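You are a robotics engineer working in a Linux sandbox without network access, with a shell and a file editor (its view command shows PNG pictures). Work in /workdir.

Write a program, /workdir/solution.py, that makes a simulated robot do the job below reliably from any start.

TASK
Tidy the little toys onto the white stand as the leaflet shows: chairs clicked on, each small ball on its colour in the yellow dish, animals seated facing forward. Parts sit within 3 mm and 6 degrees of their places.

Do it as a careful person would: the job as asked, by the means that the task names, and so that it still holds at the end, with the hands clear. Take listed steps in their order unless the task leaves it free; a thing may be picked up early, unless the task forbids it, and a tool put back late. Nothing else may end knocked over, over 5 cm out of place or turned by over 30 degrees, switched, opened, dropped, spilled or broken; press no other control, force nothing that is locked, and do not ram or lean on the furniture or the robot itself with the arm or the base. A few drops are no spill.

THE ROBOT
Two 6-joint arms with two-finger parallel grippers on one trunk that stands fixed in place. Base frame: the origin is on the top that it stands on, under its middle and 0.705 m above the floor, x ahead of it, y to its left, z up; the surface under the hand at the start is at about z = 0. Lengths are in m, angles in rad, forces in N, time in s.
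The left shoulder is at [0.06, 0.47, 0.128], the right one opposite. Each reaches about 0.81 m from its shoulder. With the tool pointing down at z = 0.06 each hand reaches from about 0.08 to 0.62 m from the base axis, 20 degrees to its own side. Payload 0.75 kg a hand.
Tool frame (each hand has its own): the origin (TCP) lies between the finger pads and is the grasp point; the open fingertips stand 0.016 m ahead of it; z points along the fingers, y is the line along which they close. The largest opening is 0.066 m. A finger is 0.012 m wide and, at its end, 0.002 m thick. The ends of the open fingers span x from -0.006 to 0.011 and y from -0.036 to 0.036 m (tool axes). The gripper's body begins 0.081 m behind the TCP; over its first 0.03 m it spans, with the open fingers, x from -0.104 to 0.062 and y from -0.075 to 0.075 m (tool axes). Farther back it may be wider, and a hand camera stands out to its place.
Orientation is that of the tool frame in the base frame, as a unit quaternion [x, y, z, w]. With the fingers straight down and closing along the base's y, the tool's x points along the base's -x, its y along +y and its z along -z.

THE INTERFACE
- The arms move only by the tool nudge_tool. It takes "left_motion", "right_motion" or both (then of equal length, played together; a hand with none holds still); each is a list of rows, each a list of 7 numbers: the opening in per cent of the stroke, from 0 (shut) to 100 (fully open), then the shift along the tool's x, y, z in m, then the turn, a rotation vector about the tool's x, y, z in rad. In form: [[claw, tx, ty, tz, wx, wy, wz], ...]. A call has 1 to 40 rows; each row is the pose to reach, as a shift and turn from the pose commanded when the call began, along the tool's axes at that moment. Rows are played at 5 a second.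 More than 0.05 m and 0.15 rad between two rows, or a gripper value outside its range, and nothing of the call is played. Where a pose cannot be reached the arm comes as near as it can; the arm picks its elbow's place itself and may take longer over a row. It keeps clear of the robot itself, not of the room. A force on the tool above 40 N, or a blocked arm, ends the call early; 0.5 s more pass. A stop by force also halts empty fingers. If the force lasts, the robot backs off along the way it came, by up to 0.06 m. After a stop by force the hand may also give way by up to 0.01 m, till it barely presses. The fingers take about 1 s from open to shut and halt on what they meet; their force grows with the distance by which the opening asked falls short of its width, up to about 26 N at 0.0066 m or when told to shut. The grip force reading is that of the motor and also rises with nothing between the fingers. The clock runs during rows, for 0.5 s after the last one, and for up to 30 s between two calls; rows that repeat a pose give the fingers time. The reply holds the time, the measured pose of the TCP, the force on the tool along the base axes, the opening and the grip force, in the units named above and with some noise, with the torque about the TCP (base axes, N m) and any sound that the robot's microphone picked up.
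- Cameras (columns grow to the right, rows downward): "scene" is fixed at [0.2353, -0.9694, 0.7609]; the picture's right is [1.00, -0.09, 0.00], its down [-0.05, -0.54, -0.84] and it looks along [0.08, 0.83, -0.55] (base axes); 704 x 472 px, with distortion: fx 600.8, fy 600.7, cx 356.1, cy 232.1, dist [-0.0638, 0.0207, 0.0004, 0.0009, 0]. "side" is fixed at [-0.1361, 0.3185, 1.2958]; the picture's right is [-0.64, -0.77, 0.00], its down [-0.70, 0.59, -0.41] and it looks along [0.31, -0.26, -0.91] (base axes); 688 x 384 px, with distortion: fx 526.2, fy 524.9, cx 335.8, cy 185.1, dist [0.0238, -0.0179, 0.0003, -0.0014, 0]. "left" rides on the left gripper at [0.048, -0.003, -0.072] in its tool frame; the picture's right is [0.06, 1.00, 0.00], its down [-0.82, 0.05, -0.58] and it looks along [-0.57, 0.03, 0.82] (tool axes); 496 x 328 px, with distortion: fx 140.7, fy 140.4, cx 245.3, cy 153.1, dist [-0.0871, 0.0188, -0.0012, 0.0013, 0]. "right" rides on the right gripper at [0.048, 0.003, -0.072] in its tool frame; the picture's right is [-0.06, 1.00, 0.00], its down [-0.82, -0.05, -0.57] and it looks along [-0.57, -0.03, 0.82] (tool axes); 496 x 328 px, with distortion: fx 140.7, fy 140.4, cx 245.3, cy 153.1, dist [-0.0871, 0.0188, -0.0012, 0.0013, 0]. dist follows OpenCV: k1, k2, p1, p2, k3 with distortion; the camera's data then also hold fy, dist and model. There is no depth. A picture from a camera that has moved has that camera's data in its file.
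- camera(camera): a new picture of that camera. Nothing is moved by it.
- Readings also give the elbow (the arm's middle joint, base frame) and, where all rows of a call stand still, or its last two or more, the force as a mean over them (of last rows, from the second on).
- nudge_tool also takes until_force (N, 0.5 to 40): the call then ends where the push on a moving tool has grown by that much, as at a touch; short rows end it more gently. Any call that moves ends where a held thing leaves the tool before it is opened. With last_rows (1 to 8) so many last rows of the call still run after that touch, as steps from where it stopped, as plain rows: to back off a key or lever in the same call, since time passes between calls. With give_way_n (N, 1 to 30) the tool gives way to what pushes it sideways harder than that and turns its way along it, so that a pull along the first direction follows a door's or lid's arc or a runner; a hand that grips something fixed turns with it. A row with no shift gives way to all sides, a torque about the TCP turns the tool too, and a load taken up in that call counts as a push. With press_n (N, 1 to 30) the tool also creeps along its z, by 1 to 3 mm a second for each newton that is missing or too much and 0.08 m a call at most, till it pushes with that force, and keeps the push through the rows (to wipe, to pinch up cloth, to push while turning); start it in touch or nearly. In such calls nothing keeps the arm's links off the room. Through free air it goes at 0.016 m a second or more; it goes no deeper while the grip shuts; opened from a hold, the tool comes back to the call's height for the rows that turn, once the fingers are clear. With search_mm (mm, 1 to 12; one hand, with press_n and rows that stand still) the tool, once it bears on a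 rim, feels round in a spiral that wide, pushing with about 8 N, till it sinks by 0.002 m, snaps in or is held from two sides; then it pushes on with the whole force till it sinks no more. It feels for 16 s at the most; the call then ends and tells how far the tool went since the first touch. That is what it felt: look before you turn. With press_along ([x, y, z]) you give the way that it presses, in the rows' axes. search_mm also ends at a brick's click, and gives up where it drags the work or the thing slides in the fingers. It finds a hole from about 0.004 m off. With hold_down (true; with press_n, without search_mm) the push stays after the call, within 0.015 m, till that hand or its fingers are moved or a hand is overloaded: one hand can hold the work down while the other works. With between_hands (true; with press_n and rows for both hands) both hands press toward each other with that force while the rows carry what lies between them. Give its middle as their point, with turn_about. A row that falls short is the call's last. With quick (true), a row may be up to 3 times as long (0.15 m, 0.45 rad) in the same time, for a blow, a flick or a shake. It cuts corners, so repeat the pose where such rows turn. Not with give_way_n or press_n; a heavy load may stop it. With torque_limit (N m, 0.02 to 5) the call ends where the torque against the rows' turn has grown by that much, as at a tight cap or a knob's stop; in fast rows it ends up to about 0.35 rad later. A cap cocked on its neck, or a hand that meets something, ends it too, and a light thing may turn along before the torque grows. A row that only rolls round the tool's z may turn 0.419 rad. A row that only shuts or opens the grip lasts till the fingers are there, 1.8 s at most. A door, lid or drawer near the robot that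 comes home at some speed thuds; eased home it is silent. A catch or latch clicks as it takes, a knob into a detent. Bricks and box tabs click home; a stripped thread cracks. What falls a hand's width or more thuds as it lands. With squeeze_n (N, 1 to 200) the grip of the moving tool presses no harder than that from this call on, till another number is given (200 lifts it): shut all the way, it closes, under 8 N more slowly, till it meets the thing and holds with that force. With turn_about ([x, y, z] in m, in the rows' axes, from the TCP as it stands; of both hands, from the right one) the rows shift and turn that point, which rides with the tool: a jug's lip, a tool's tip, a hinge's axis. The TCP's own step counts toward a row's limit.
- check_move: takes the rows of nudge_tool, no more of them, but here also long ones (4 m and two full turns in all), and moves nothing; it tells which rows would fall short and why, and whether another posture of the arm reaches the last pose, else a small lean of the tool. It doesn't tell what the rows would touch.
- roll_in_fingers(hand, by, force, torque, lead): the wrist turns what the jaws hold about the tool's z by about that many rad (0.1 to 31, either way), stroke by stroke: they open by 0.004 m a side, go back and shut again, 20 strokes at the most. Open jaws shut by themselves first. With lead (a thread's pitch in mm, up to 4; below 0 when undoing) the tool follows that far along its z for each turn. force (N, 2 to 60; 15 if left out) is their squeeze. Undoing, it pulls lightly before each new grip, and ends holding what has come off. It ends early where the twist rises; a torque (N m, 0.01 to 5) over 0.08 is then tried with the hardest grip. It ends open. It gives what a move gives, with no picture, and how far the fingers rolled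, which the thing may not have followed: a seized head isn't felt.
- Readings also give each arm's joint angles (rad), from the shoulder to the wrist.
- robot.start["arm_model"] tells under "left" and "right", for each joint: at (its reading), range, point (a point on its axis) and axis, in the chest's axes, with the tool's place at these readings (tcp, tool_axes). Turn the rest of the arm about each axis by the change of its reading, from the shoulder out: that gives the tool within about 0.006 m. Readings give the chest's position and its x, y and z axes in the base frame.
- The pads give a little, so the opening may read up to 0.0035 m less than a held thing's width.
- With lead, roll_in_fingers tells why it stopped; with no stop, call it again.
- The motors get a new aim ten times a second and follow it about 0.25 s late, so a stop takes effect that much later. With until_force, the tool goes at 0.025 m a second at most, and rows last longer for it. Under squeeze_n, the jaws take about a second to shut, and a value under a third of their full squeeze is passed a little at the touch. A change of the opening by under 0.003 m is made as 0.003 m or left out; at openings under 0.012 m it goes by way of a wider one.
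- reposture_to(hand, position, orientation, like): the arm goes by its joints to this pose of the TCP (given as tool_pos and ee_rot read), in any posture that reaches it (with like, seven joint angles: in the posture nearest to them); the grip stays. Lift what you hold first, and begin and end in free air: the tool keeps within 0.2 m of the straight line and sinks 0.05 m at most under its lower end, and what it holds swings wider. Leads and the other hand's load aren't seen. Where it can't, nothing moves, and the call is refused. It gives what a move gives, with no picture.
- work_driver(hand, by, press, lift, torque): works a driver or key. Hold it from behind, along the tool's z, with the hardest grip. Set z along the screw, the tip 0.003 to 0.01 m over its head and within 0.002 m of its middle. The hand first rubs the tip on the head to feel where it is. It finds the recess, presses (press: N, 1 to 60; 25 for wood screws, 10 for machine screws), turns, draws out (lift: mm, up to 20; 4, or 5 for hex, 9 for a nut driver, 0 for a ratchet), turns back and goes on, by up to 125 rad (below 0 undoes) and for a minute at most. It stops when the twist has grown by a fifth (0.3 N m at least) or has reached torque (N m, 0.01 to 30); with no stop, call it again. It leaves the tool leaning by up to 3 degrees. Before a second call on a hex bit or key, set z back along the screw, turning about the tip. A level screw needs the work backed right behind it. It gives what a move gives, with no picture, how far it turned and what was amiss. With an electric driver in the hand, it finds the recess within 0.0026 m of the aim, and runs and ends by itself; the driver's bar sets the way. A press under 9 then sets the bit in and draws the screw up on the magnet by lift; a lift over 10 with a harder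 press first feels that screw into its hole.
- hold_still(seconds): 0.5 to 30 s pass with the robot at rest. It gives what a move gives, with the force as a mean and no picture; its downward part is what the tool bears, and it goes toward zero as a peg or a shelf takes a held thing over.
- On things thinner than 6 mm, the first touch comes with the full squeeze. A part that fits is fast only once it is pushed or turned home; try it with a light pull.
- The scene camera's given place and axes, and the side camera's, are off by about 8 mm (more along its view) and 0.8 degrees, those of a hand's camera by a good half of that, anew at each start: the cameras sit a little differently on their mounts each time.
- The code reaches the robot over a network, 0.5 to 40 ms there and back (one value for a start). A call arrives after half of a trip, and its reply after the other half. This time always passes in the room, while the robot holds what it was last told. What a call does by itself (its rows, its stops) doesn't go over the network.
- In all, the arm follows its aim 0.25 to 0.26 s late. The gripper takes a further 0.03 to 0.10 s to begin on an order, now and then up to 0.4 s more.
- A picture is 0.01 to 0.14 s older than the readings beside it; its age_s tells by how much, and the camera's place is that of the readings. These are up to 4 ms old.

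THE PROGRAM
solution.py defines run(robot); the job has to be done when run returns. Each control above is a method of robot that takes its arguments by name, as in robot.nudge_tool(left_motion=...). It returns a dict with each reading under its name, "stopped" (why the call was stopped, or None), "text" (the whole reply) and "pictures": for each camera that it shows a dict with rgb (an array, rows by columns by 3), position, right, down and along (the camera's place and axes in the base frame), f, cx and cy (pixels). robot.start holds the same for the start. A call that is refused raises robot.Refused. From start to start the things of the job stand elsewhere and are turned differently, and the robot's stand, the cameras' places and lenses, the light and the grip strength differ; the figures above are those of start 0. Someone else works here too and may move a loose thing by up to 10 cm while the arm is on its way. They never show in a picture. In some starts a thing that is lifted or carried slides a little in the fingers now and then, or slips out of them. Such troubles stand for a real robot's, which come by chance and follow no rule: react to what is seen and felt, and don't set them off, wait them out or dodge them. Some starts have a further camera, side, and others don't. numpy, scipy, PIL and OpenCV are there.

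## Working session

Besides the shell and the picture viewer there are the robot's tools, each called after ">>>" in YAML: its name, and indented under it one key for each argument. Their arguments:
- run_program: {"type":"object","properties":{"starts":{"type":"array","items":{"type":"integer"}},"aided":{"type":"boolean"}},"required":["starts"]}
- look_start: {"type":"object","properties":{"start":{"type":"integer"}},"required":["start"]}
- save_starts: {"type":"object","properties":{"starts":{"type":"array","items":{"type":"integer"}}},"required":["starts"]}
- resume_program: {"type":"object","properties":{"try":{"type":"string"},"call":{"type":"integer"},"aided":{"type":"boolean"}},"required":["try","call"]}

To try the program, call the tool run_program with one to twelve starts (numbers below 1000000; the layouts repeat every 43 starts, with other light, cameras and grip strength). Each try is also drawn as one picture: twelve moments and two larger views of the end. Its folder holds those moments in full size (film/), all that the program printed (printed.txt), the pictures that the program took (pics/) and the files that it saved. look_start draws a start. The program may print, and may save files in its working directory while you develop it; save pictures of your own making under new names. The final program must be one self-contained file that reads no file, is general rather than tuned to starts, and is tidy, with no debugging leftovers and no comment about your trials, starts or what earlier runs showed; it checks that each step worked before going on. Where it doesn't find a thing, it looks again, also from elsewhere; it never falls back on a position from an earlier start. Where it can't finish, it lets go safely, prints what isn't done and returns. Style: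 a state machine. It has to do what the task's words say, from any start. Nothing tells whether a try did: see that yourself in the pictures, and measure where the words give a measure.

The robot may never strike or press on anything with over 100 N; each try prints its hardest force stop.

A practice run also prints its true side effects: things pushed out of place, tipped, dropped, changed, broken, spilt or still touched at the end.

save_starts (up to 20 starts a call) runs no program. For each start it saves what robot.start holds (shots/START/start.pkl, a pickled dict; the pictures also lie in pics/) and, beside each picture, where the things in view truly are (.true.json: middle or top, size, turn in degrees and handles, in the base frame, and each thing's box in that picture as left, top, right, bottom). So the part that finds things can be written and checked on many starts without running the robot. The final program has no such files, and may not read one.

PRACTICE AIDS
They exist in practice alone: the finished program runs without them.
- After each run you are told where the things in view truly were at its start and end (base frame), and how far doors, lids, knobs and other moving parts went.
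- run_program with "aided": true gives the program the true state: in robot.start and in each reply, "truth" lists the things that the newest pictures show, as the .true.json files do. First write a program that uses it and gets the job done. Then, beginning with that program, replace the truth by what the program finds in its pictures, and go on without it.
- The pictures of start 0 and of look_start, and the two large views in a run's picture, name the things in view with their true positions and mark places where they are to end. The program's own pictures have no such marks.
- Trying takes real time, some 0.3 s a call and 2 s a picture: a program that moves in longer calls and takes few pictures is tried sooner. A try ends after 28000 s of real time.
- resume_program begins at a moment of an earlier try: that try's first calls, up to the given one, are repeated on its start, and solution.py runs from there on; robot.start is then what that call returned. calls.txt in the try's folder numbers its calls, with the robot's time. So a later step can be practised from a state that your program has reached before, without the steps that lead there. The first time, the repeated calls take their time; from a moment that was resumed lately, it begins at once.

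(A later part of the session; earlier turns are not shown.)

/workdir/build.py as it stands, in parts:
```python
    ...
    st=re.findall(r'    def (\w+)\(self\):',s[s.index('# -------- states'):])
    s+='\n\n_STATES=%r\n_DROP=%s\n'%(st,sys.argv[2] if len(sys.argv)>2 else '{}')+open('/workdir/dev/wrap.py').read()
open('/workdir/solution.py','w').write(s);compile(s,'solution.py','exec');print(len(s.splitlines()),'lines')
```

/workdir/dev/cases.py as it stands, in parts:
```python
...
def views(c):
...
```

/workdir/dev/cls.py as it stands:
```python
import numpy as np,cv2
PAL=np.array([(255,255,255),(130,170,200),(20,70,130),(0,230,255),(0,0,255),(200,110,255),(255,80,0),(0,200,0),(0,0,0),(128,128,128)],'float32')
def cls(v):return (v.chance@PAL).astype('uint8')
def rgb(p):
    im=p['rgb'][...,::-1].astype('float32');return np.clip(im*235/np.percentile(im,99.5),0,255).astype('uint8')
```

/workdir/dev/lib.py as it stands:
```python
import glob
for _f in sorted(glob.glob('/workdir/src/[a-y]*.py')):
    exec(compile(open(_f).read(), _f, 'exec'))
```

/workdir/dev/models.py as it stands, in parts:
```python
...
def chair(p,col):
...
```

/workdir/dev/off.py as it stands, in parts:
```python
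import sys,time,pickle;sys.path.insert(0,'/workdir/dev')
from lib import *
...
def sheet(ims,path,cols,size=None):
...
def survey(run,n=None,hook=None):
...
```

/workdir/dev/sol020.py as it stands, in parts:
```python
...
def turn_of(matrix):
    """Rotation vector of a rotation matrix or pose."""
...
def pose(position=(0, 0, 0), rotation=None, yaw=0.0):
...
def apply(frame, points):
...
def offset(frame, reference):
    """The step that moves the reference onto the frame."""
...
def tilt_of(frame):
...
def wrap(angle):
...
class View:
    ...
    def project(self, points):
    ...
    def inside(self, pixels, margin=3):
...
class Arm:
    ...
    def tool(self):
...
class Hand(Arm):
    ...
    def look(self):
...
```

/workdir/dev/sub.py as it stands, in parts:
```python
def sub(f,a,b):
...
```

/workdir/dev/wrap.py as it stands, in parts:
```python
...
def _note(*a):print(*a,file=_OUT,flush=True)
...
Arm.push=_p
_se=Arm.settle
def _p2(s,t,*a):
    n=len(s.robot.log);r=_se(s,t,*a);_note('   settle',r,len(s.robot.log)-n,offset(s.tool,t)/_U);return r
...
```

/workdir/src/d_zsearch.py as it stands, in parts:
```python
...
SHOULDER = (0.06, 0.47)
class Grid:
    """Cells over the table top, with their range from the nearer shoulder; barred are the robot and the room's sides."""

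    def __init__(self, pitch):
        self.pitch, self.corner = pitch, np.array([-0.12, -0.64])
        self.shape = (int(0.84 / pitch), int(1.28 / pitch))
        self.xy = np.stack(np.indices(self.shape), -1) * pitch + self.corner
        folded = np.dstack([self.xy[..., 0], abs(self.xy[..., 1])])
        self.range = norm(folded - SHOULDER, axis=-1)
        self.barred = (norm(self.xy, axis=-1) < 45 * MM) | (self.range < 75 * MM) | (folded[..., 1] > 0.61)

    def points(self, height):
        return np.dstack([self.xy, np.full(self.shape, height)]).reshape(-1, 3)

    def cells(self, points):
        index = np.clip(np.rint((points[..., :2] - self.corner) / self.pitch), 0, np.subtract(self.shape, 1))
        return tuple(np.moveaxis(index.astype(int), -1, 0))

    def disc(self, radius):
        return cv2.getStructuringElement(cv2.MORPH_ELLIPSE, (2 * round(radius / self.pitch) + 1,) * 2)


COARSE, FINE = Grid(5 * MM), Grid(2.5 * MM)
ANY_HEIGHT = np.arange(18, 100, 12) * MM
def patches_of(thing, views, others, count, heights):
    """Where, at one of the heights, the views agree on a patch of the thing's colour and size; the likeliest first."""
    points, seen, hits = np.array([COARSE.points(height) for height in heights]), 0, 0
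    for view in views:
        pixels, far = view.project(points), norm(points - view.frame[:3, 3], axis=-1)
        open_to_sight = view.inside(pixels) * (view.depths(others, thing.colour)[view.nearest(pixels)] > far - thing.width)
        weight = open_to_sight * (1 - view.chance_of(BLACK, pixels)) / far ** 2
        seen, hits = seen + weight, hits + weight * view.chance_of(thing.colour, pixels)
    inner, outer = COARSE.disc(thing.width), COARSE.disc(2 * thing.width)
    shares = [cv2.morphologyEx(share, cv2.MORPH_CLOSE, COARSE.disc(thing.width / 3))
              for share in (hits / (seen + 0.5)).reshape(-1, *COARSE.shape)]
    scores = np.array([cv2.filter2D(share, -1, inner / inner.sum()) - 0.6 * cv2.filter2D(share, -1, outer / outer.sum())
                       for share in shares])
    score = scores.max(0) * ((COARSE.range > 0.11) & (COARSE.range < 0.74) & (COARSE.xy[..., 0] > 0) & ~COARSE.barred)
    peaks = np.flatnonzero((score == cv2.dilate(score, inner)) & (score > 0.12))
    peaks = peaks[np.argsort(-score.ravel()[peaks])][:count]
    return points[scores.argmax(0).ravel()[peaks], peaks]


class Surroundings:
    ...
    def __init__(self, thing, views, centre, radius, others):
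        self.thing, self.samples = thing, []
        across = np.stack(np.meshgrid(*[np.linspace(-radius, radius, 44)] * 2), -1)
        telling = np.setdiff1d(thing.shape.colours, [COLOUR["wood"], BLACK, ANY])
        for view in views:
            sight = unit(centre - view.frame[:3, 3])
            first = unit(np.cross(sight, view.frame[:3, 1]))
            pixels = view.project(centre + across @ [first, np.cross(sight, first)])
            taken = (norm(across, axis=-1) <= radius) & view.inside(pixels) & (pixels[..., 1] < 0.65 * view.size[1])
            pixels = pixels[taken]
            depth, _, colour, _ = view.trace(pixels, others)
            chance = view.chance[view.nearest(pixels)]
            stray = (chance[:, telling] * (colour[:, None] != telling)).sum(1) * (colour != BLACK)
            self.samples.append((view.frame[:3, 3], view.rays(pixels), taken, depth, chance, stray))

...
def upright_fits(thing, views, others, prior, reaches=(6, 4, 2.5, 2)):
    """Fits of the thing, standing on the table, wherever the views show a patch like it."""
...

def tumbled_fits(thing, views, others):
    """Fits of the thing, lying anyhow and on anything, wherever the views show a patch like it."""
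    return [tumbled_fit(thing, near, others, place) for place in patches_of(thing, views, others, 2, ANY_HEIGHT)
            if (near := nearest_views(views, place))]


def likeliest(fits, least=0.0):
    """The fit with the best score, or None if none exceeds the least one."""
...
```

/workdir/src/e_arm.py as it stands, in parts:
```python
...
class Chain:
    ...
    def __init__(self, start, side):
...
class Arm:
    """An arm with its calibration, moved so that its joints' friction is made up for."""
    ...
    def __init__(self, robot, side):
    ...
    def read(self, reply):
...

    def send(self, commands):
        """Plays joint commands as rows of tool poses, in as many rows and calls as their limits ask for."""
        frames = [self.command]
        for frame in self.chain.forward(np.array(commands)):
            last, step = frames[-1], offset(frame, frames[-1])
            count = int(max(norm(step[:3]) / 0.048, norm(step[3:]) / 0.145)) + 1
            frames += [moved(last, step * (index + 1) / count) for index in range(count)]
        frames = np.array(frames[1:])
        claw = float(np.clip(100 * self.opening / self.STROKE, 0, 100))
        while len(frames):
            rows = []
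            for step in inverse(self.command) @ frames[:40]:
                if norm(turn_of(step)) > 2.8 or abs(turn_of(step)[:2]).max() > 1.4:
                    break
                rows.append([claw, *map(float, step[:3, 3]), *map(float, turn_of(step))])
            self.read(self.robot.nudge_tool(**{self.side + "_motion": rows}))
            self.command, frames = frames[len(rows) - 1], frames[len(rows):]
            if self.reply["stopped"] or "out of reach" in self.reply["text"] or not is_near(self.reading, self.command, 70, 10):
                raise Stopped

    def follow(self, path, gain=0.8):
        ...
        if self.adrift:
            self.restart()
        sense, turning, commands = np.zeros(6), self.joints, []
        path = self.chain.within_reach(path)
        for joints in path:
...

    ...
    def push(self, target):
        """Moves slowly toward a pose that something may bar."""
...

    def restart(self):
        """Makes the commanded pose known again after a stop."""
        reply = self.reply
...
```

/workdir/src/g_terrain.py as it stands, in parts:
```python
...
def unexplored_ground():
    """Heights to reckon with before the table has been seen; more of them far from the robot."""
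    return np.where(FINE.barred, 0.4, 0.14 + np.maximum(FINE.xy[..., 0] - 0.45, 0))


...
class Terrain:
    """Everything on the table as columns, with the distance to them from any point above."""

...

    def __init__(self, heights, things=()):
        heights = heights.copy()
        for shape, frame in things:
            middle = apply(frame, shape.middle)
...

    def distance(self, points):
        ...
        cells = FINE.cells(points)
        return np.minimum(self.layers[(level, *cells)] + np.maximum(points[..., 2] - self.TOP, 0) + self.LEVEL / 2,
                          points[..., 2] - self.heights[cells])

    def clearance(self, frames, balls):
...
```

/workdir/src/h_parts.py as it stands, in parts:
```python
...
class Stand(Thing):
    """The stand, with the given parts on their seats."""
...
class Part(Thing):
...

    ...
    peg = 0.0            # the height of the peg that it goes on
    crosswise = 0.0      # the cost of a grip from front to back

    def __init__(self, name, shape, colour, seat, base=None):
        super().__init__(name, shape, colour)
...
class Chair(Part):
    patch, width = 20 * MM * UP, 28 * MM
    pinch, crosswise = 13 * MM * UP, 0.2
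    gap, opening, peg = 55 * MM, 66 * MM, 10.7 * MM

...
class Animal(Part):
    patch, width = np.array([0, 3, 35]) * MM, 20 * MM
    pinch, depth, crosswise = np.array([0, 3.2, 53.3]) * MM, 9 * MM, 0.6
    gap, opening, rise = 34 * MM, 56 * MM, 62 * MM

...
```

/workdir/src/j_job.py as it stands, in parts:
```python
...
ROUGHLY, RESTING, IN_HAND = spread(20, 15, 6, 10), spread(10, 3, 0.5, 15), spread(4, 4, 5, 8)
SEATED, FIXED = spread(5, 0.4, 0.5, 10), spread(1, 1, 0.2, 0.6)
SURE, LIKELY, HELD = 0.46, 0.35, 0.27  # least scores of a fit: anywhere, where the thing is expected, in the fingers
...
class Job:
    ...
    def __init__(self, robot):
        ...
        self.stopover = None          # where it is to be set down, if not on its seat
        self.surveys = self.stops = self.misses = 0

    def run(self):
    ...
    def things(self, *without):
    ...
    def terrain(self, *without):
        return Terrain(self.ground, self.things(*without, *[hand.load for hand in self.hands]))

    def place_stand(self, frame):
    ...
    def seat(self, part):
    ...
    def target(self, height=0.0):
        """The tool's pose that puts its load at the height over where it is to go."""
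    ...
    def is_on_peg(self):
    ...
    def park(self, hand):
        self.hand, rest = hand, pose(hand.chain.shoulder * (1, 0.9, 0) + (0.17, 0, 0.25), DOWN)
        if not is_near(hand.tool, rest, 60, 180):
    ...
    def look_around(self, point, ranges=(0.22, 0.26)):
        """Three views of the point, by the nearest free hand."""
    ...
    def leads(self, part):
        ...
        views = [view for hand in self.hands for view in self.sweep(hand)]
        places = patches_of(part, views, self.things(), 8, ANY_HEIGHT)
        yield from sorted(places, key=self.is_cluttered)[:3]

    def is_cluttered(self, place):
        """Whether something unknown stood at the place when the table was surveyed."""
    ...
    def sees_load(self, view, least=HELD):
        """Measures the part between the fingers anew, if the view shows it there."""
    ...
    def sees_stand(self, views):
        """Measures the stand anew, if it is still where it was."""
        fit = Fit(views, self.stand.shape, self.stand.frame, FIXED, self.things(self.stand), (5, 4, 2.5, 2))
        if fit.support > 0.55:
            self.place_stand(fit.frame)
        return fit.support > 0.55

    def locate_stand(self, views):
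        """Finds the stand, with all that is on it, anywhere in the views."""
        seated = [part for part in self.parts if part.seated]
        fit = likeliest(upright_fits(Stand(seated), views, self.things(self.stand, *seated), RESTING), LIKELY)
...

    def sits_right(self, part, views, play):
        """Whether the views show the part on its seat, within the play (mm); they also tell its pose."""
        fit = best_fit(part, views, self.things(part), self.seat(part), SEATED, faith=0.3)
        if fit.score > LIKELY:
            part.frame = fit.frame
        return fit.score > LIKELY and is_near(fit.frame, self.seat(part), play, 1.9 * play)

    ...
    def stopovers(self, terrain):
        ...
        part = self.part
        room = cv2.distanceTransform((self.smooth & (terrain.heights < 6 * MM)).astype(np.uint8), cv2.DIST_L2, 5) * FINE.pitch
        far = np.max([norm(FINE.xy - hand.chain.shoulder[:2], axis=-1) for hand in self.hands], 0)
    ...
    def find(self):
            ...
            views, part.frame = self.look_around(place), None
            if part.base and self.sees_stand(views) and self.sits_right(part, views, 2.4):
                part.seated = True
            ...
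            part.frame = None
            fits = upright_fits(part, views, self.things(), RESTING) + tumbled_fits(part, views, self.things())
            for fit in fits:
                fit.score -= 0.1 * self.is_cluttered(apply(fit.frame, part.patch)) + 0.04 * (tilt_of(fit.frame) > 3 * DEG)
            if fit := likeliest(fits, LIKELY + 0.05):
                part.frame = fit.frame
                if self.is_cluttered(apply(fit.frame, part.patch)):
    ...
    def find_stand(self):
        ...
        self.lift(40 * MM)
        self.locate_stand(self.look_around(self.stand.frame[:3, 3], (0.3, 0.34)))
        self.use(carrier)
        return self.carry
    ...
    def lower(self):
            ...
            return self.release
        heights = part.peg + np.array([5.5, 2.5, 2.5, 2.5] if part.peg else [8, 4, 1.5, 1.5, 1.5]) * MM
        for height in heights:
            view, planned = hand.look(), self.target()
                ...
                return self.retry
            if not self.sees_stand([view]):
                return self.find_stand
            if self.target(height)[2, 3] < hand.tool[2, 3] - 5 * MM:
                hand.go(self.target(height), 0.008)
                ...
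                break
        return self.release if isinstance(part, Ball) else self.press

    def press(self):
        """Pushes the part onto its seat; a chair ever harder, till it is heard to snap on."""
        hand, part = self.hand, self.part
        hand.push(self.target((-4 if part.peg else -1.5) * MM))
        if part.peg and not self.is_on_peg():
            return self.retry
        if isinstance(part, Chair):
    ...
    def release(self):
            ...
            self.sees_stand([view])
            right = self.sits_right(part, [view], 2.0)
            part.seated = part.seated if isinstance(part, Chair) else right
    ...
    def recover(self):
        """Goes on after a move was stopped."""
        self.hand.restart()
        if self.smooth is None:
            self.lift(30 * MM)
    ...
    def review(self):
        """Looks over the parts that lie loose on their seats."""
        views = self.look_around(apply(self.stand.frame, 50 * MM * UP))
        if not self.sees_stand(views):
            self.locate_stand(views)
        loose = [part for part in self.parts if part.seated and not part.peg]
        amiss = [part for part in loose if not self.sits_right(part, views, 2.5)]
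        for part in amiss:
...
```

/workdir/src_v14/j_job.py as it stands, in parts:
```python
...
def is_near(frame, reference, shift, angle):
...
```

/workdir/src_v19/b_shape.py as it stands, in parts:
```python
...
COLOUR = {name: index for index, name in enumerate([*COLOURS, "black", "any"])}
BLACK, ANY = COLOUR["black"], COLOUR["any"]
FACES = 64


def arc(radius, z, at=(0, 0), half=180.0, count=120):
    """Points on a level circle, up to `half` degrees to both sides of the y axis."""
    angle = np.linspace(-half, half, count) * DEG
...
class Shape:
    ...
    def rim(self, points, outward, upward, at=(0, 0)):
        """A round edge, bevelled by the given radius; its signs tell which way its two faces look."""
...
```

View /workdir/v/p.png

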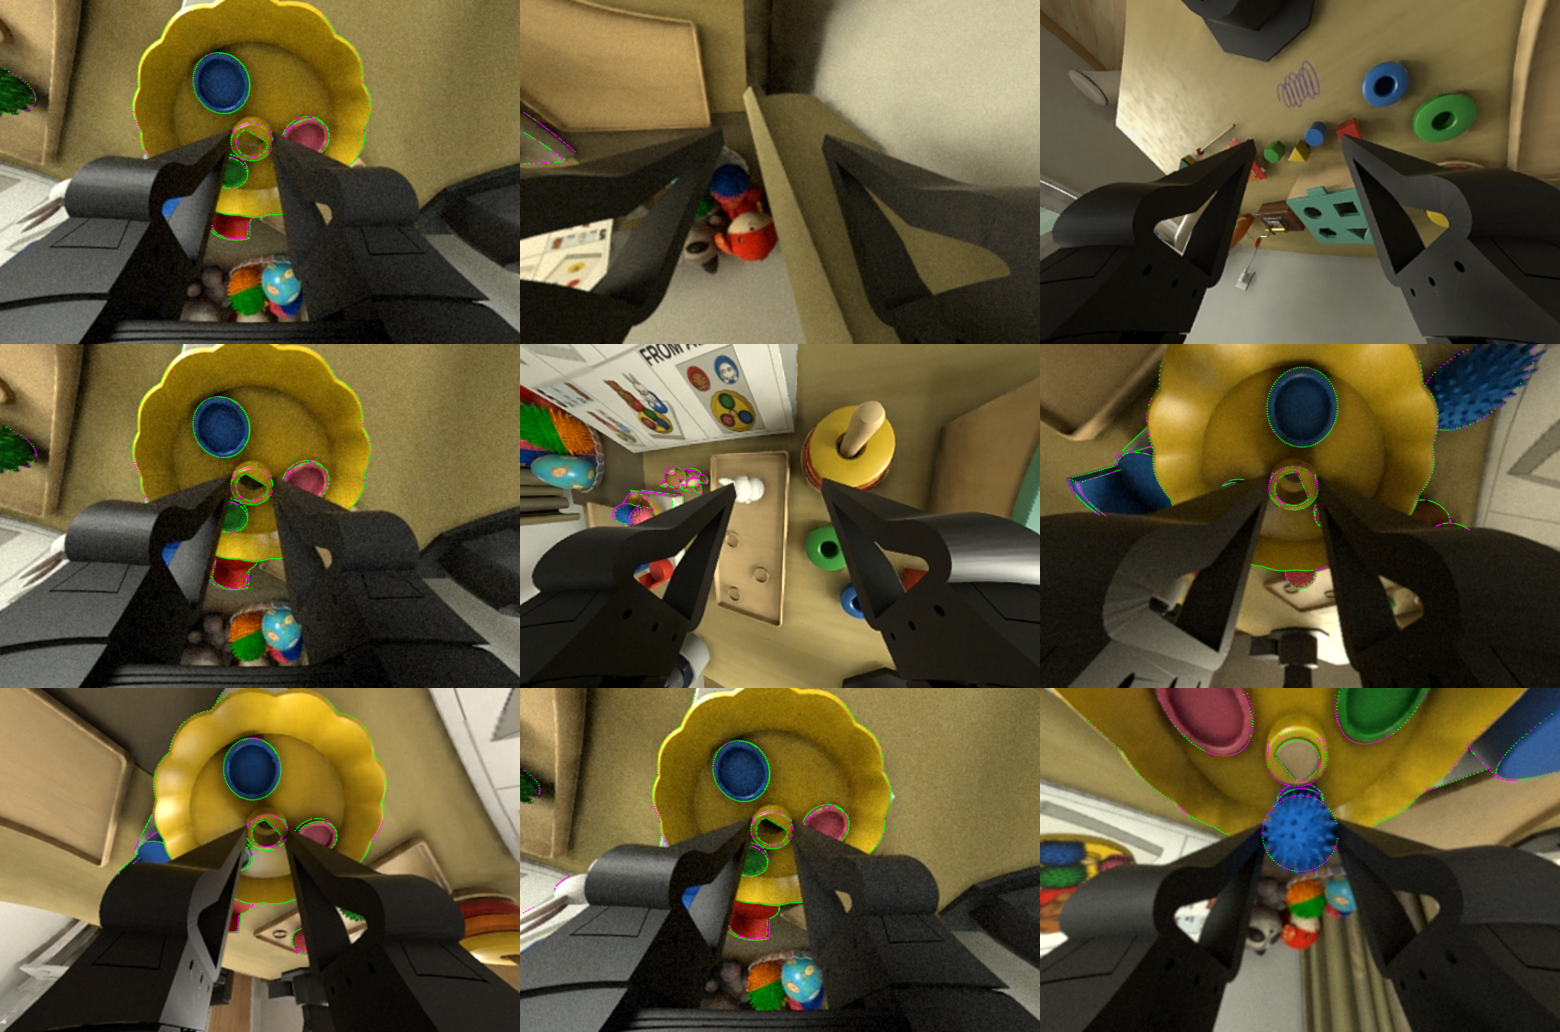

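```bash
cd /workdir && cat > dev/e14.py <<'E'
import sys;sys.path.insert(0,'/workdir/dev')
from off import *
r,H,cal,stand,V,T=survey('020_start5')
W=[v for v in r.views if v.call in range(236,243)]
ims=[]
for v in [V[3],V[4],V[5]]+W[:3]:
    im=cv2.resize(rgb(v.pic),None,fx=1.5,fy=1.5,interpolation=cv2.INTER_CUBIC);im=(255*(im/255.)**.6).astype(np.uint8)
    for x in np.arange(.1,.71,.1):
        for y in np.arange(.4,.71,.1):
            p=v.project(np.array([[x,y,0]]))[0]*1.5
            if v.inside(p[None]/1.5)[0]:cv2.circle(im,tuple(p.astype(int)),2,(0,0,255),-1);cv2.putText(im,'%d,%d'%(round(x*10),round(y*10)),tuple(p.astype(int)+3),0,.4,(255,0,0),1)
    print(v.call,v.tool[:3,3]*1e3,v.frame[:3,3]*1e3);ims.append(im)
sheet(ims,'/workdir/v/p.png',2)
E
python dev/e14.py
```

```text
9 [189.6 321.2 245.4] [155.2 324.4 312.2]
11 [302.  321.1 242.3] [258.5 322.  303.6]
13 [454.1 321.6 244.3] [409.3 322.6 304.6]
238 [273.7 517.5 272.9] [223.  502.4 326.3]
240 [356.1 529.9 227. ] [417.3 494.6 252.6]
```

View /workdir/v/p.png

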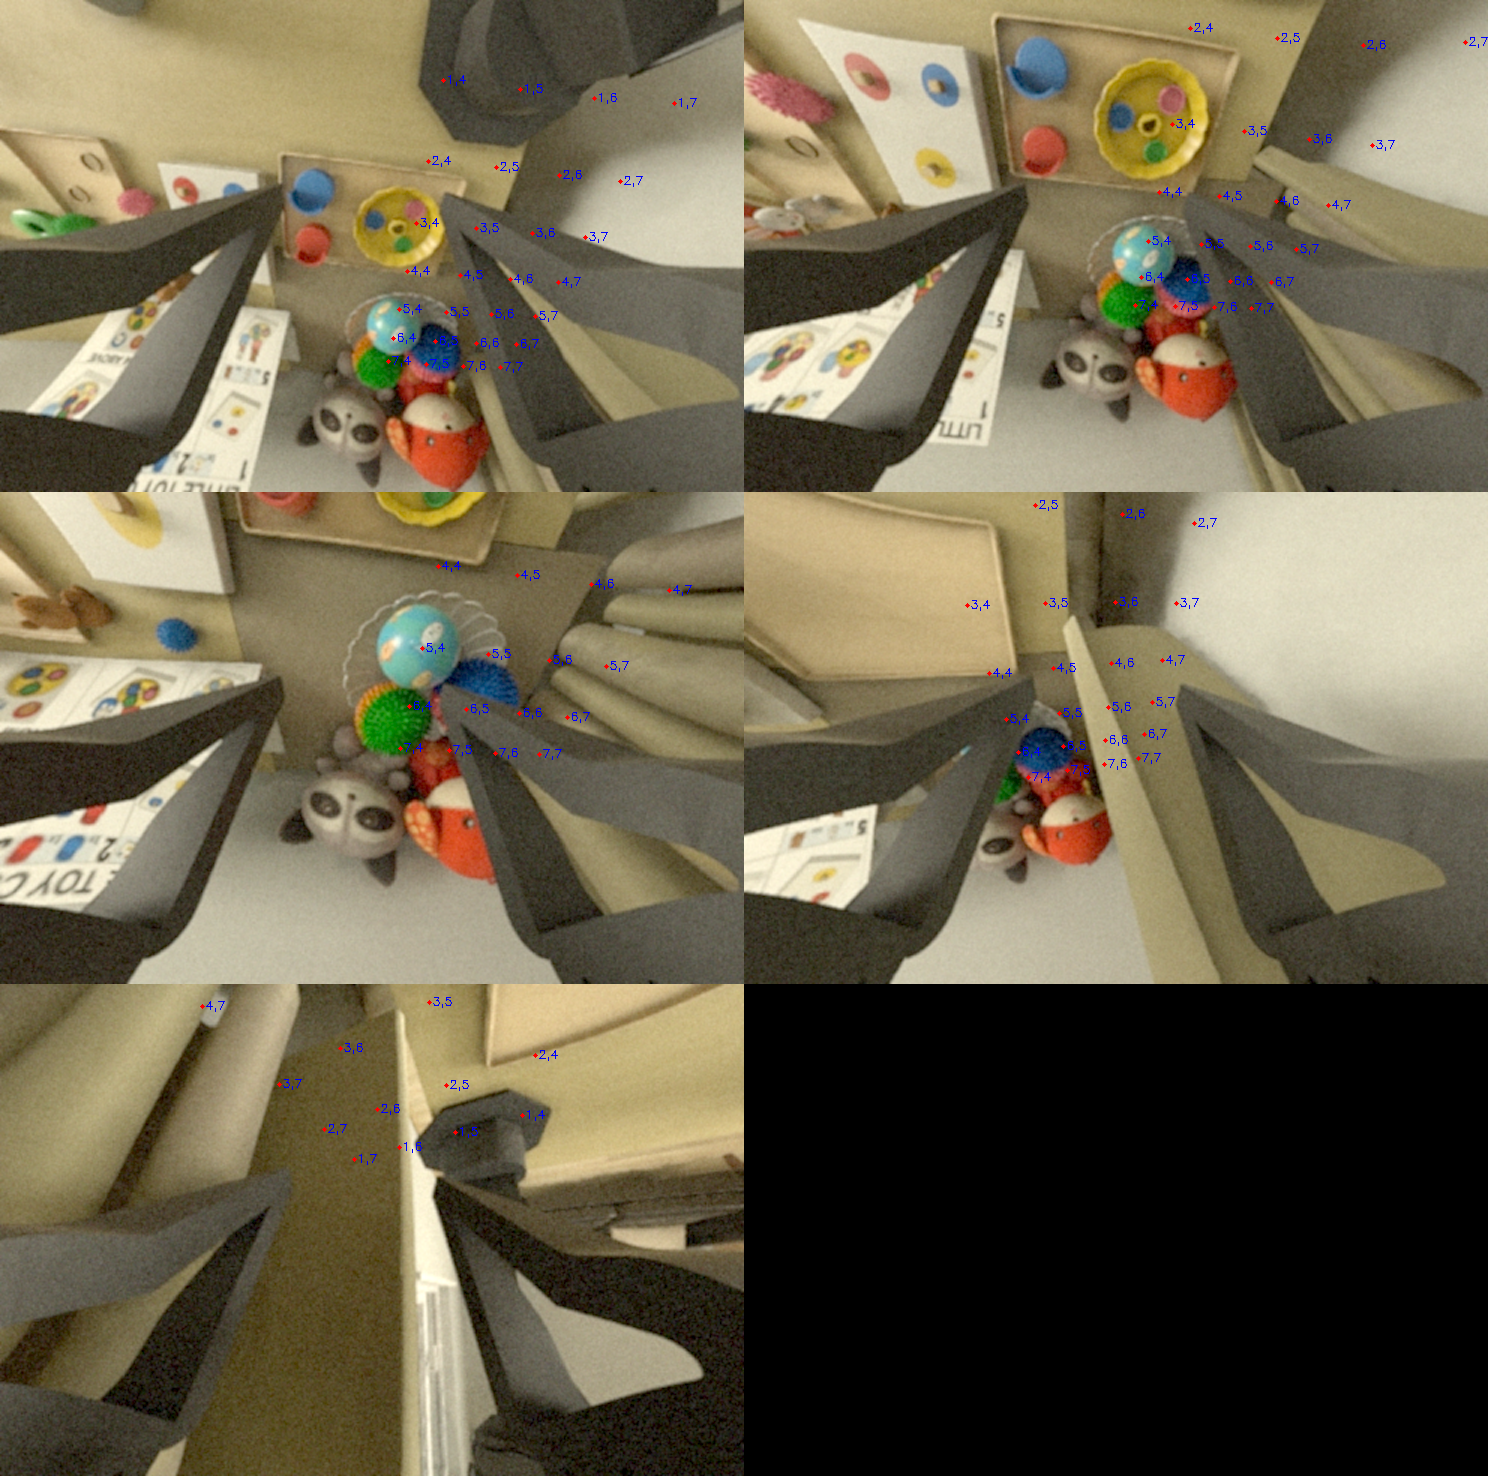

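```bash
cd /workdir && cp -r src src_v20 && python - <<'E'
import sys;sys.path.insert(0,'dev')
from sub import sub
# colours
sub('b_shape.py','''FACES = 64
''','''FACES = 64
KIN = np.eye(len(COLOUR))  # how far a seen colour passes for a true one: in warm light, shade or sheen
for seen_as, truly in (("wood", "white"), ("black", "white"), ("pink", "red"), ("brown", "red"), ("brown", "yellow")):
    KIN[COLOUR[seen_as], COLOUR[truly]] = 0.4
''')
sub('d_zsearch.py','''taken, depth, chance, stray))''','''taken, depth, chance @ KIN, stray))''')
sub('d_zsearch.py','''        folded = np.dstack([self.xy[..., 0], abs(self.xy[..., 1])])
        self.range = norm(folded - SHOULDER, axis=-1)
        self.barred = (norm(self.xy, axis=-1) < 45 * MM) | (self.range < 75 * MM) | (folded[..., 1] > 0.61)
''','''        ahead, aside = self.xy[..., 0], abs(self.xy[..., 1])
        from_shoulder = np.hypot(ahead - SHOULDER[0], aside - SHOULDER[1])
        self.robot = (np.hypot(ahead, aside) < 45 * MM) | (from_shoulder < 75 * MM)
        self.workable = (from_shoulder > 0.11) & (from_shoulder < 0.74) & (ahead > 0) & (aside < 0.58) & ~self.robot
''')
sub('d_zsearch.py','''    """Cells over the table top, with their range from the nearer shoulder; barred are the robot and the room's sides."""''','''    """Cells over the table top, with those that the robot stands on and those that it can work at."""''')
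sub('d_zsearch.py','''((COARSE.range > 0.11) & (COARSE.range < 0.74) & (COARSE.xy[..., 0] > 0) & ~COARSE.barred)''','COARSE.workable')
s=open('src/g_terrain.py').read().replace('FINE.barred','FINE.robot');open('src/g_terrain.py','w').write(s)
sub('g_terrain.py','''    """Everything on the table as columns, with the distance to them from any point above."""''','''    """Everything on the table as columns, between walls to both sides, with the distance to them from any point."""''')
sub('g_terrain.py','''    def __init__(self, heights, things=()):
        heights = heights.copy()
''','''    def __init__(self, heights, things, walls):
        heights, self.walls = heights.copy(), walls
''')
sub('g_terrain.py','''        return np.minimum(self.layers[(level, *cells)] + np.maximum(points[..., 2] - self.TOP, 0) + self.LEVEL / 2,
                          points[..., 2] - self.heights[cells])
''','''        return np.min([self.layers[(level, *cells)] + np.maximum(points[..., 2] - self.TOP, 0) + self.LEVEL / 2,
                       points[..., 2] - self.heights[cells], self.walls - abs(points[..., 1])], 0)
''')
sub('j_job.py','''        return Terrain(self.ground, self.things(*without, *[hand.load for hand in self.hands]))
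''','''        walls = max([0.51, *[abs(frame[1, 3]) + 0.12 for _, frame in self.things()]])
        return Terrain(self.ground, self.things(*without, *[hand.load for hand in self.hands]), walls)
''')
sub('j_job.py','(1, 0.9, 0) + (0.17, 0, 0.25)','(1, 0.85, 0) + (0.17, 0, 0.25)')
sub('j_job.py','''(self.smooth & (terrain.heights < 6 * MM))''','''(self.smooth & FINE.workable & (terrain.heights < 6 * MM))''')
# arm
sub('e_arm.py','''            self.read(self.robot.nudge_tool(**{self.side + "_motion": rows}))
            self.command, frames = frames[len(rows) - 1], frames[len(rows):]
            if self.reply["stopped"] or "out of reach" in self.reply["text"] or not is_near(self.reading, self.command, 70, 10):
                raise Stopped
''','''            self.nudge(rows)
            self.command, frames = frames[len(rows) - 1], frames[len(rows):]
            if self.reply["stopped"] or "out of reach" in self.reply["text"] or not is_near(self.reading, self.command, 70, 10):
                self.command, self.adrift = self.reading, True
                raise Stopped
''')
sub('e_arm.py','''        claw = float(np.clip(100 * self.opening / self.STROKE, 0, 100))
        while len(frames):
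''','''        while len(frames):
''')
sub('e_arm.py','''rows.append([claw, *map(float, step[:3, 3]), *map(float, turn_of(step))])''','''rows.append(offset(step, np.eye(4)))''')
sub('e_arm.py','''    def send(self, commands):
''','''    def nudge(self, steps, **options):
        rows = [[100 * self.opening / self.STROKE, *map(float, step)] for step in steps]
        self.read(self.robot.nudge_tool(**{self.side + "_motion": rows}, **options))

    def send(self, commands):
''')
sub('e_arm.py','''            self.restart()
''','''            self.anchor()
''')
s=open('src/e_arm.py').read();s=s[:s.index('    def restart(self):')]+'''    def feel(self):
        """Presses straight down, feeling about for the hole that its load is to sink into."""
        self.nudge(np.zeros((2, 6)), press_n=10, search_mm=3, press_along=(-self.tool[2, :3]).tolist())
        self.command = self.reading

    def anchor(self):
        """Makes the commanded pose known again after a stop."""
        place, facing, joints = [self.reply[self.side + key] for key in ("_tool_pos", "_ee_rot", "_joint angles")]
        with contextlib.suppress(self.robot.Refused):
            reply = self.robot.reposture_to(hand=self.side, position=place, orientation=facing, like=joints)
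            self.command, self.adrift = self.reading, False
            self.read(reply)
''';open('src/e_arm.py','w').write(s)
sub('j_job.py','''        self.hand.restart()
''','')
# parts
sub('h_parts.py','''    crosswise = 0.0      # the cost of a grip from front to back
''','''    crosswise = 0.0      # the cost of a grip from front to back
    play = 2.0           # how far from its seat it may be seen (mm)
''')
sub('h_parts.py','''    pinch, depth, crosswise = np.array([0, 3.2, 53.3]) * MM, 9 * MM, 0.6
''','''    pinch, depth, crosswise, play = np.array([0, 3.2, 53.3]) * MM, 9 * MM, 0.6, 1.4
''')
sub('h_parts.py','''    pinch, crosswise = 13 * MM * UP, 0.2
''','''    pinch, crosswise = 13 * MM * UP, 0.1
''')
# job
sub('j_job.py','''    def sits_right(self, part, views, play):
        """Whether the views show the part on its seat, within the play (mm); they also tell its pose."""
''','''    def sits_right(self, part, views, leeway=0.0):
        """Whether the views show the part on its seat, within its play and the leeway (mm); they also tell its pose."""
''')
sub('j_job.py','is_near(fit.frame, self.seat(part), play, 1.9 * play)','is_near(fit.frame, self.seat(part), part.play + leeway + 0.07 * part.tries, 4 + leeway)')
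sub('j_job.py','self.sits_right(part, views, 2.4)','self.sits_right(part, views, 0.3)')
sub('j_job.py','self.sits_right(part, [view], 2.0)','self.sits_right(part, [view])')
sub('j_job.py','self.sits_right(part, views, 2.5)','self.sits_right(part, views, 0.6)')
sub('j_job.py','''        views = self.look_around(apply(self.stand.frame, 50 * MM * UP))
''','''        views = self.look_around(apply(self.stand.frame, np.array([0, 20, 55]) * MM), (0.25, 0.28))
''')
sub('j_job.py','''        fit = Fit(views, self.stand.shape, self.stand.frame, FIXED, self.things(self.stand), (5, 4, 2.5, 2))
''','''        chairs = [part for part in self.parts if isinstance(part, Chair)]
        fixed = chairs if all(chair.seated for chair in chairs) else []
        fit = Fit(views, Stand(fixed).shape, self.stand.frame, FIXED, self.things(self.stand, *fixed), (5, 4, 2.5, 2))
''')
sub('j_job.py','''        self.surveys = self.stops = self.misses = 0
''','''        self.vouched = False          # whether the other hand has just seen the stand
        self.surveys = self.stops = self.misses = 0
''')
sub('j_job.py','''        self.locate_stand(self.look_around(self.stand.frame[:3, 3], (0.3, 0.34)))
''','''        self.vouched = self.locate_stand(self.look_around(self.stand.frame[:3, 3], (0.3, 0.34)))
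''')
sub('j_job.py','''        """Finds the stand, with all that is on it, anywhere in the views."""
        seated =''','''        """Whether the views show the stand, with all that is on it, where it was or anywhere else."""
        if self.sees_stand(views):
            return True
        seated =''')
sub('j_job.py','''            self.place_stand(fit.frame)
            self.sees_stand(views)
''','''            self.place_stand(fit.frame)
        return bool(fit) and self.sees_stand(views)
''')
sub('j_job.py','''        if not self.sees_stand(views):
            self.locate_stand(views)
''','''        self.locate_stand(views)
''')
sub('j_job.py','''        heights = part.peg + np.array([5.5, 2.5, 2.5, 2.5] if part.peg else [8, 4, 1.5, 1.5, 1.5]) * MM
''','''        heights = part.peg + np.array([5.5, 2.5, 2.5, 2.5] if part.peg else [8, 4, 1.3, 1.3, 1.3]) * MM
        vouched, self.vouched = self.vouched, False
''')
sub('j_job.py','''            if not self.sees_stand([view]):
                return self.find_stand
''','''            if not self.sees_stand([view]) and not vouched:
                return self.find_stand
''')
sub('j_job.py','''        return self.release if isinstance(part, Ball) else self.press

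    def press(self):
        """Pushes the part onto its seat; a chair ever harder, till it is heard to snap on."""
        hand, part = self.hand, self.part
        hand.push(self.target((-4 if part.peg else -1.5) * MM))
        if part.peg and not self.is_on_peg():
''','''        return self.engage if part.peg else self.release

    def engage(self):
        """Starts the part onto its peg, by feel if it comes down on the peg's rim."""
        hand, part = self.hand, self.part
        hand.push(self.target(part.peg - 6 * MM))
        if (hand.tool - self.target(part.peg))[2, 3] > -3 * MM:
            hand.feel()
            view = hand.look()
            if not self.sees_load(view):
                return self.retry
            self.sees_stand([view])
        return self.press

    def press(self):
        """Pushes the part down its peg; a chair ever harder, till it is heard to snap on."""
        hand, part = self.hand, self.part
        hand.push(self.target(-4 * MM))
        if not self.is_on_peg():
''')
sub('j_job.py','''        places = patches_of(part, views, self.things(), 8, ANY_HEIGHT)
        yield from sorted(places, key=self.is_cluttered)[:3]
''','''        for fit in self.ranked(part, tumbled_fits(part, views, self.things(), 8))[:3]:
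            yield apply(fit.frame, part.patch)

    def ranked(self, part, fits):
        """The likeliest fits first; those that are tilted, or where something unknown stood, count for less."""
        for fit in fits:
            fit.score -= 0.1 * self.is_cluttered(apply(fit.frame, part.patch)) + 0.04 * (tilt_of(fit.frame) > 3 * DEG)
        return sorted(fits, key=lambda fit: -fit.score)
''')
sub('j_job.py','''            fits = upright_fits(part, views, self.things(), RESTING) + tumbled_fits(part, views, self.things())
            for fit in fits:
                fit.score -= 0.1 * self.is_cluttered(apply(fit.frame, part.patch)) + 0.04 * (tilt_of(fit.frame) > 3 * DEG)
            if fit := likeliest(fits, LIKELY + 0.05):
''','''            fits = upright_fits(part, views, self.things(), RESTING) + tumbled_fits(part, views, self.things(), 2)
            if fit := likeliest(self.ranked(part, fits), LIKELY + 0.05):
''')
sub('d_zsearch.py','def tumbled_fits(thing, views, others):','def tumbled_fits(thing, views, others, count):')
sub('d_zsearch.py','patches_of(thing, views, others, 2, ANY_HEIGHT)','patches_of(thing, views, others, count, ANY_HEIGHT)')
sub('dev/wrap.py','''_se=Arm.settle
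''','''_fe=Arm.feel
def _p3(s):
    j=_J['job'];_J['ev'].append('feel:'+j.part.name);_fe(s);_note('   FEEL to',offset(s.tool,j.target())/_U,[l for l in s.reply['text'].split('\\n') if 'first touch' in l or 'stopped' in l])
Arm.feel=_p3
_se=Arm.settle
''')
E
python build.py dev; export OMP_NUM_THREADS=1; (python dev/e8.py 020_start5 020_start6 020_start8 020_start9 020_start10 020_start12 019_start15 > /tmp/a1 & python dev/e8.py 020_start13 020_start14 020_start16 020_start17 020_start25 020_start37 >/tmp/a2; wait); cat /tmp/a1 /tmp/a2 | sed 's/([^)]*)//g'; python dev/e9.py '020*' 'red chair,rabbit,dish,bear'
```

```text
1754 lines
020_start5 dish 0.64|0.11  blue chair 0.77|0.28  red chair 0.76|0.21  blue ball 0.78|0.30  pink ball 0.71|0.17  green ball 0.72|0.28  rabbit --|0.24  bear 0.60|0.17
020_start6 dish 0.72|0.10  blue chair 0.77|0.40  red chair 0.83|0.21  blue ball 0.77|0.30  pink ball 0.77|0.16  green ball 0.77|0.34  rabbit 0.59|0.25  bear 0.61|0.14
020_start8 dish 0.74|0.09  blue chair 0.76|0.32  red chair 0.76|0.20  blue ball 0.75|0.26  pink ball 0.69|0.12  green ball 0.69|0.26  rabbit 0.71|0.23  bear 0.52|0.14
020_start9 dish 0.70|0.12  blue chair 0.83|0.42  red chair 0.82|0.21  blue ball 0.87|0.32  pink ball 0.43|0.17  green ball 0.76|0.29  rabbit 0.69|0.23  bear 0.60|0.15
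020_start10 dish 0.70|0.07  blue chair 0.86|0.32  red chair 0.82|0.20  blue ball 0.53|0.27  pink ball 0.62|0.13  green ball 0.72|0.20  rabbit 0.60|0.21  bear 0.63|0.14
020_start12 dish 0.73|0.08  blue chair 0.81|0.33  red chair 0.83|0.16  blue ball 0.80|0.27  pink ball 0.86|0.15  green ball 0.62|0.30  rabbit 0.62|0.21  bear 0.56|0.13
019_start15 dish 0.65|0.14  blue chair 0.86|0.41  red chair 0.81|0.24  blue ball 0.76|0.36  pink ball 0.76|0.13  green ball 0.76|0.30  rabbit 0.54|0.31  bear 0.62|0.18
020_start13 dish 0.71|0.11  blue chair 0.81|0.39  red chair 0.76|0.24  blue ball 0.78|0.40  pink ball 0.76|0.13  green ball 0.77|0.26  rabbit 0.70|0.23  bear 0.64|0.17
020_start14 dish 0.68|0.15  blue chair 0.77|0.42  red chair 0.71|0.25  blue ball 0.72|0.34  pink ball 0.74|0.15  green ball 0.73|0.27  rabbit 0.63|0.25  bear 0.58|0.17
020_start16 dish 0.63|0.12  blue chair 0.78|0.37  red chair 0.83|0.19  blue ball 0.69|0.27  pink ball 0.74|0.21  green ball 0.74|0.29  rabbit 0.58|0.21  bear 0.53|0.15
020_start17 dish 0.71|0.10  blue chair 0.86|0.39  red chair 0.84|0.19  blue ball 0.77|0.33  pink ball 0.80|0.06  green ball 0.74|0.36  rabbit 0.60|0.23  bear 0.62|0.12
020_start25 dish 0.66|0.12  blue chair 0.86|0.34  red chair 0.73|0.18  blue ball 0.70|0.28  pink ball 0.74|0.26  green ball 0.81|0.28  rabbit 0.70|0.23  bear 0.65|0.14
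020_start37 dish 0.73|0.10  blue chair 0.82|0.37  red chair 0.74|0.25  blue ball 0.83|0.35  pink ball 0.66|0.17  green ball 0.72|0.31  rabbit 0.51|0.22  bear 0.56|0.14
red chair  RESTING  n  33 score min 0.63 p10 0.68 med 0.78 rms [1.1 1.2 1.2 0.4 0.6] was [1.1 1.2 1.2 0.4 0.6]
red chair  IN_HAND  n  59 score min 0.58 p10 0.63 med 0.80 rms [0.7 0.8 1.3 0.6 0.6] was [0.7 0.8 1.3 0.6 0.6]
red chair  SEATED   n  11 score min 0.71 p10 0.72 med 0.78 rms [0.7 0.6 0.4 0.6 0.6] was [0.7 0.6 0.4 0.6 0.5]
rabbit     RESTING  n  48 score min 0.53 p10 0.64 med 0.72 rms [0.8 1.4 1.1 0.6 0.4] was [0.8 1.4 1.1 0.6 0.4]
rabbit     IN_HAND  n  52 score min 0.41 p10 0.47 med 0.61 rms [0.7 1.  1.  0.6 0.4] was [0.7 1.  1.  0.6 0.4]
rabbit     SEATED   n  22 score min 0.53 p10 0.62 med 0.71 rms [0.8 0.8 0.4 0.8 0.4] was [0.8 0.8 0.4 0.8 0.4]
dish       RESTING  n  47 score min 0.60 p10 0.70 med 0.81 rms [1.3 0.8 1.5 0.4 0.4] was [1.3 0.8 1.5 0.4 0.4]
dish       IN_HAND  n  36 score min 0.62 p10 0.66 med 0.78 rms [0.9 0.8 2.4 0.3 0.4] was [0.9 0.8 2.4 0.3 0.4]
dish       SEATED   n  11 score min 0.59 p10 0.67 med 0.71 rms [0.5 0.5 0.4 0.5 0.4] was [0.5 0.5 0.4 0.5 0.4]
bear       RESTING  n  52 score min 0.53 p10 0.61 med 0.69 rms [1.3 1.4 1.  0.6 0.3] was [1.3 1.4 1.  0.6 0.3]
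bear       IN_HAND  n  55 score min 0.60 p10 0.63 med 0.67 rms [0.9 1.1 1.  0.6 0.5] was [0.9 1.1 1.  0.6 0.5]
bear       SEATED   n  24 score min 0.47 p10 0.60 med 0.69 rms [0.8 0.9 0.4 0.7 0.3] was [0.8 0.9 0.4 0.7 0.3]
020_start37 c232 lower rabbit 0.41 0.64 [ 0.4 -2.7  0.2 -0.4 -0.1]
```

```bash
cd /workdir && ls && wc -l src/*.py solution.py && ls tries | tail -30
```

```text
a1.py
a2.py
a3.py
build.py
dev
leaf.py
m_animal.py
m_arm.py
m_chair.py
m_dish.py
m_fing.py
m_fing2.py
m_leaf.py
m_stand.py
mont.py
pics
runs
shots
solution.py
src
src_old
src_v14
src_v19
src_v20
start0
t.py
tab.py
up.py
v
   102 src/a_geometry.py
   154 src/b_shape.py
   126 src/c_models.py
   222 src/d_vision.py
   147 src/d_zsearch.py
   179 src/e_arm.py
    91 src/f_hand.py
    72 src/g_terrain.py
   106 src/h_parts.py
   457 src/j_job.py
  1754 solution.py
  3410 totalls: cannot access 'tries': No such file or directory
```

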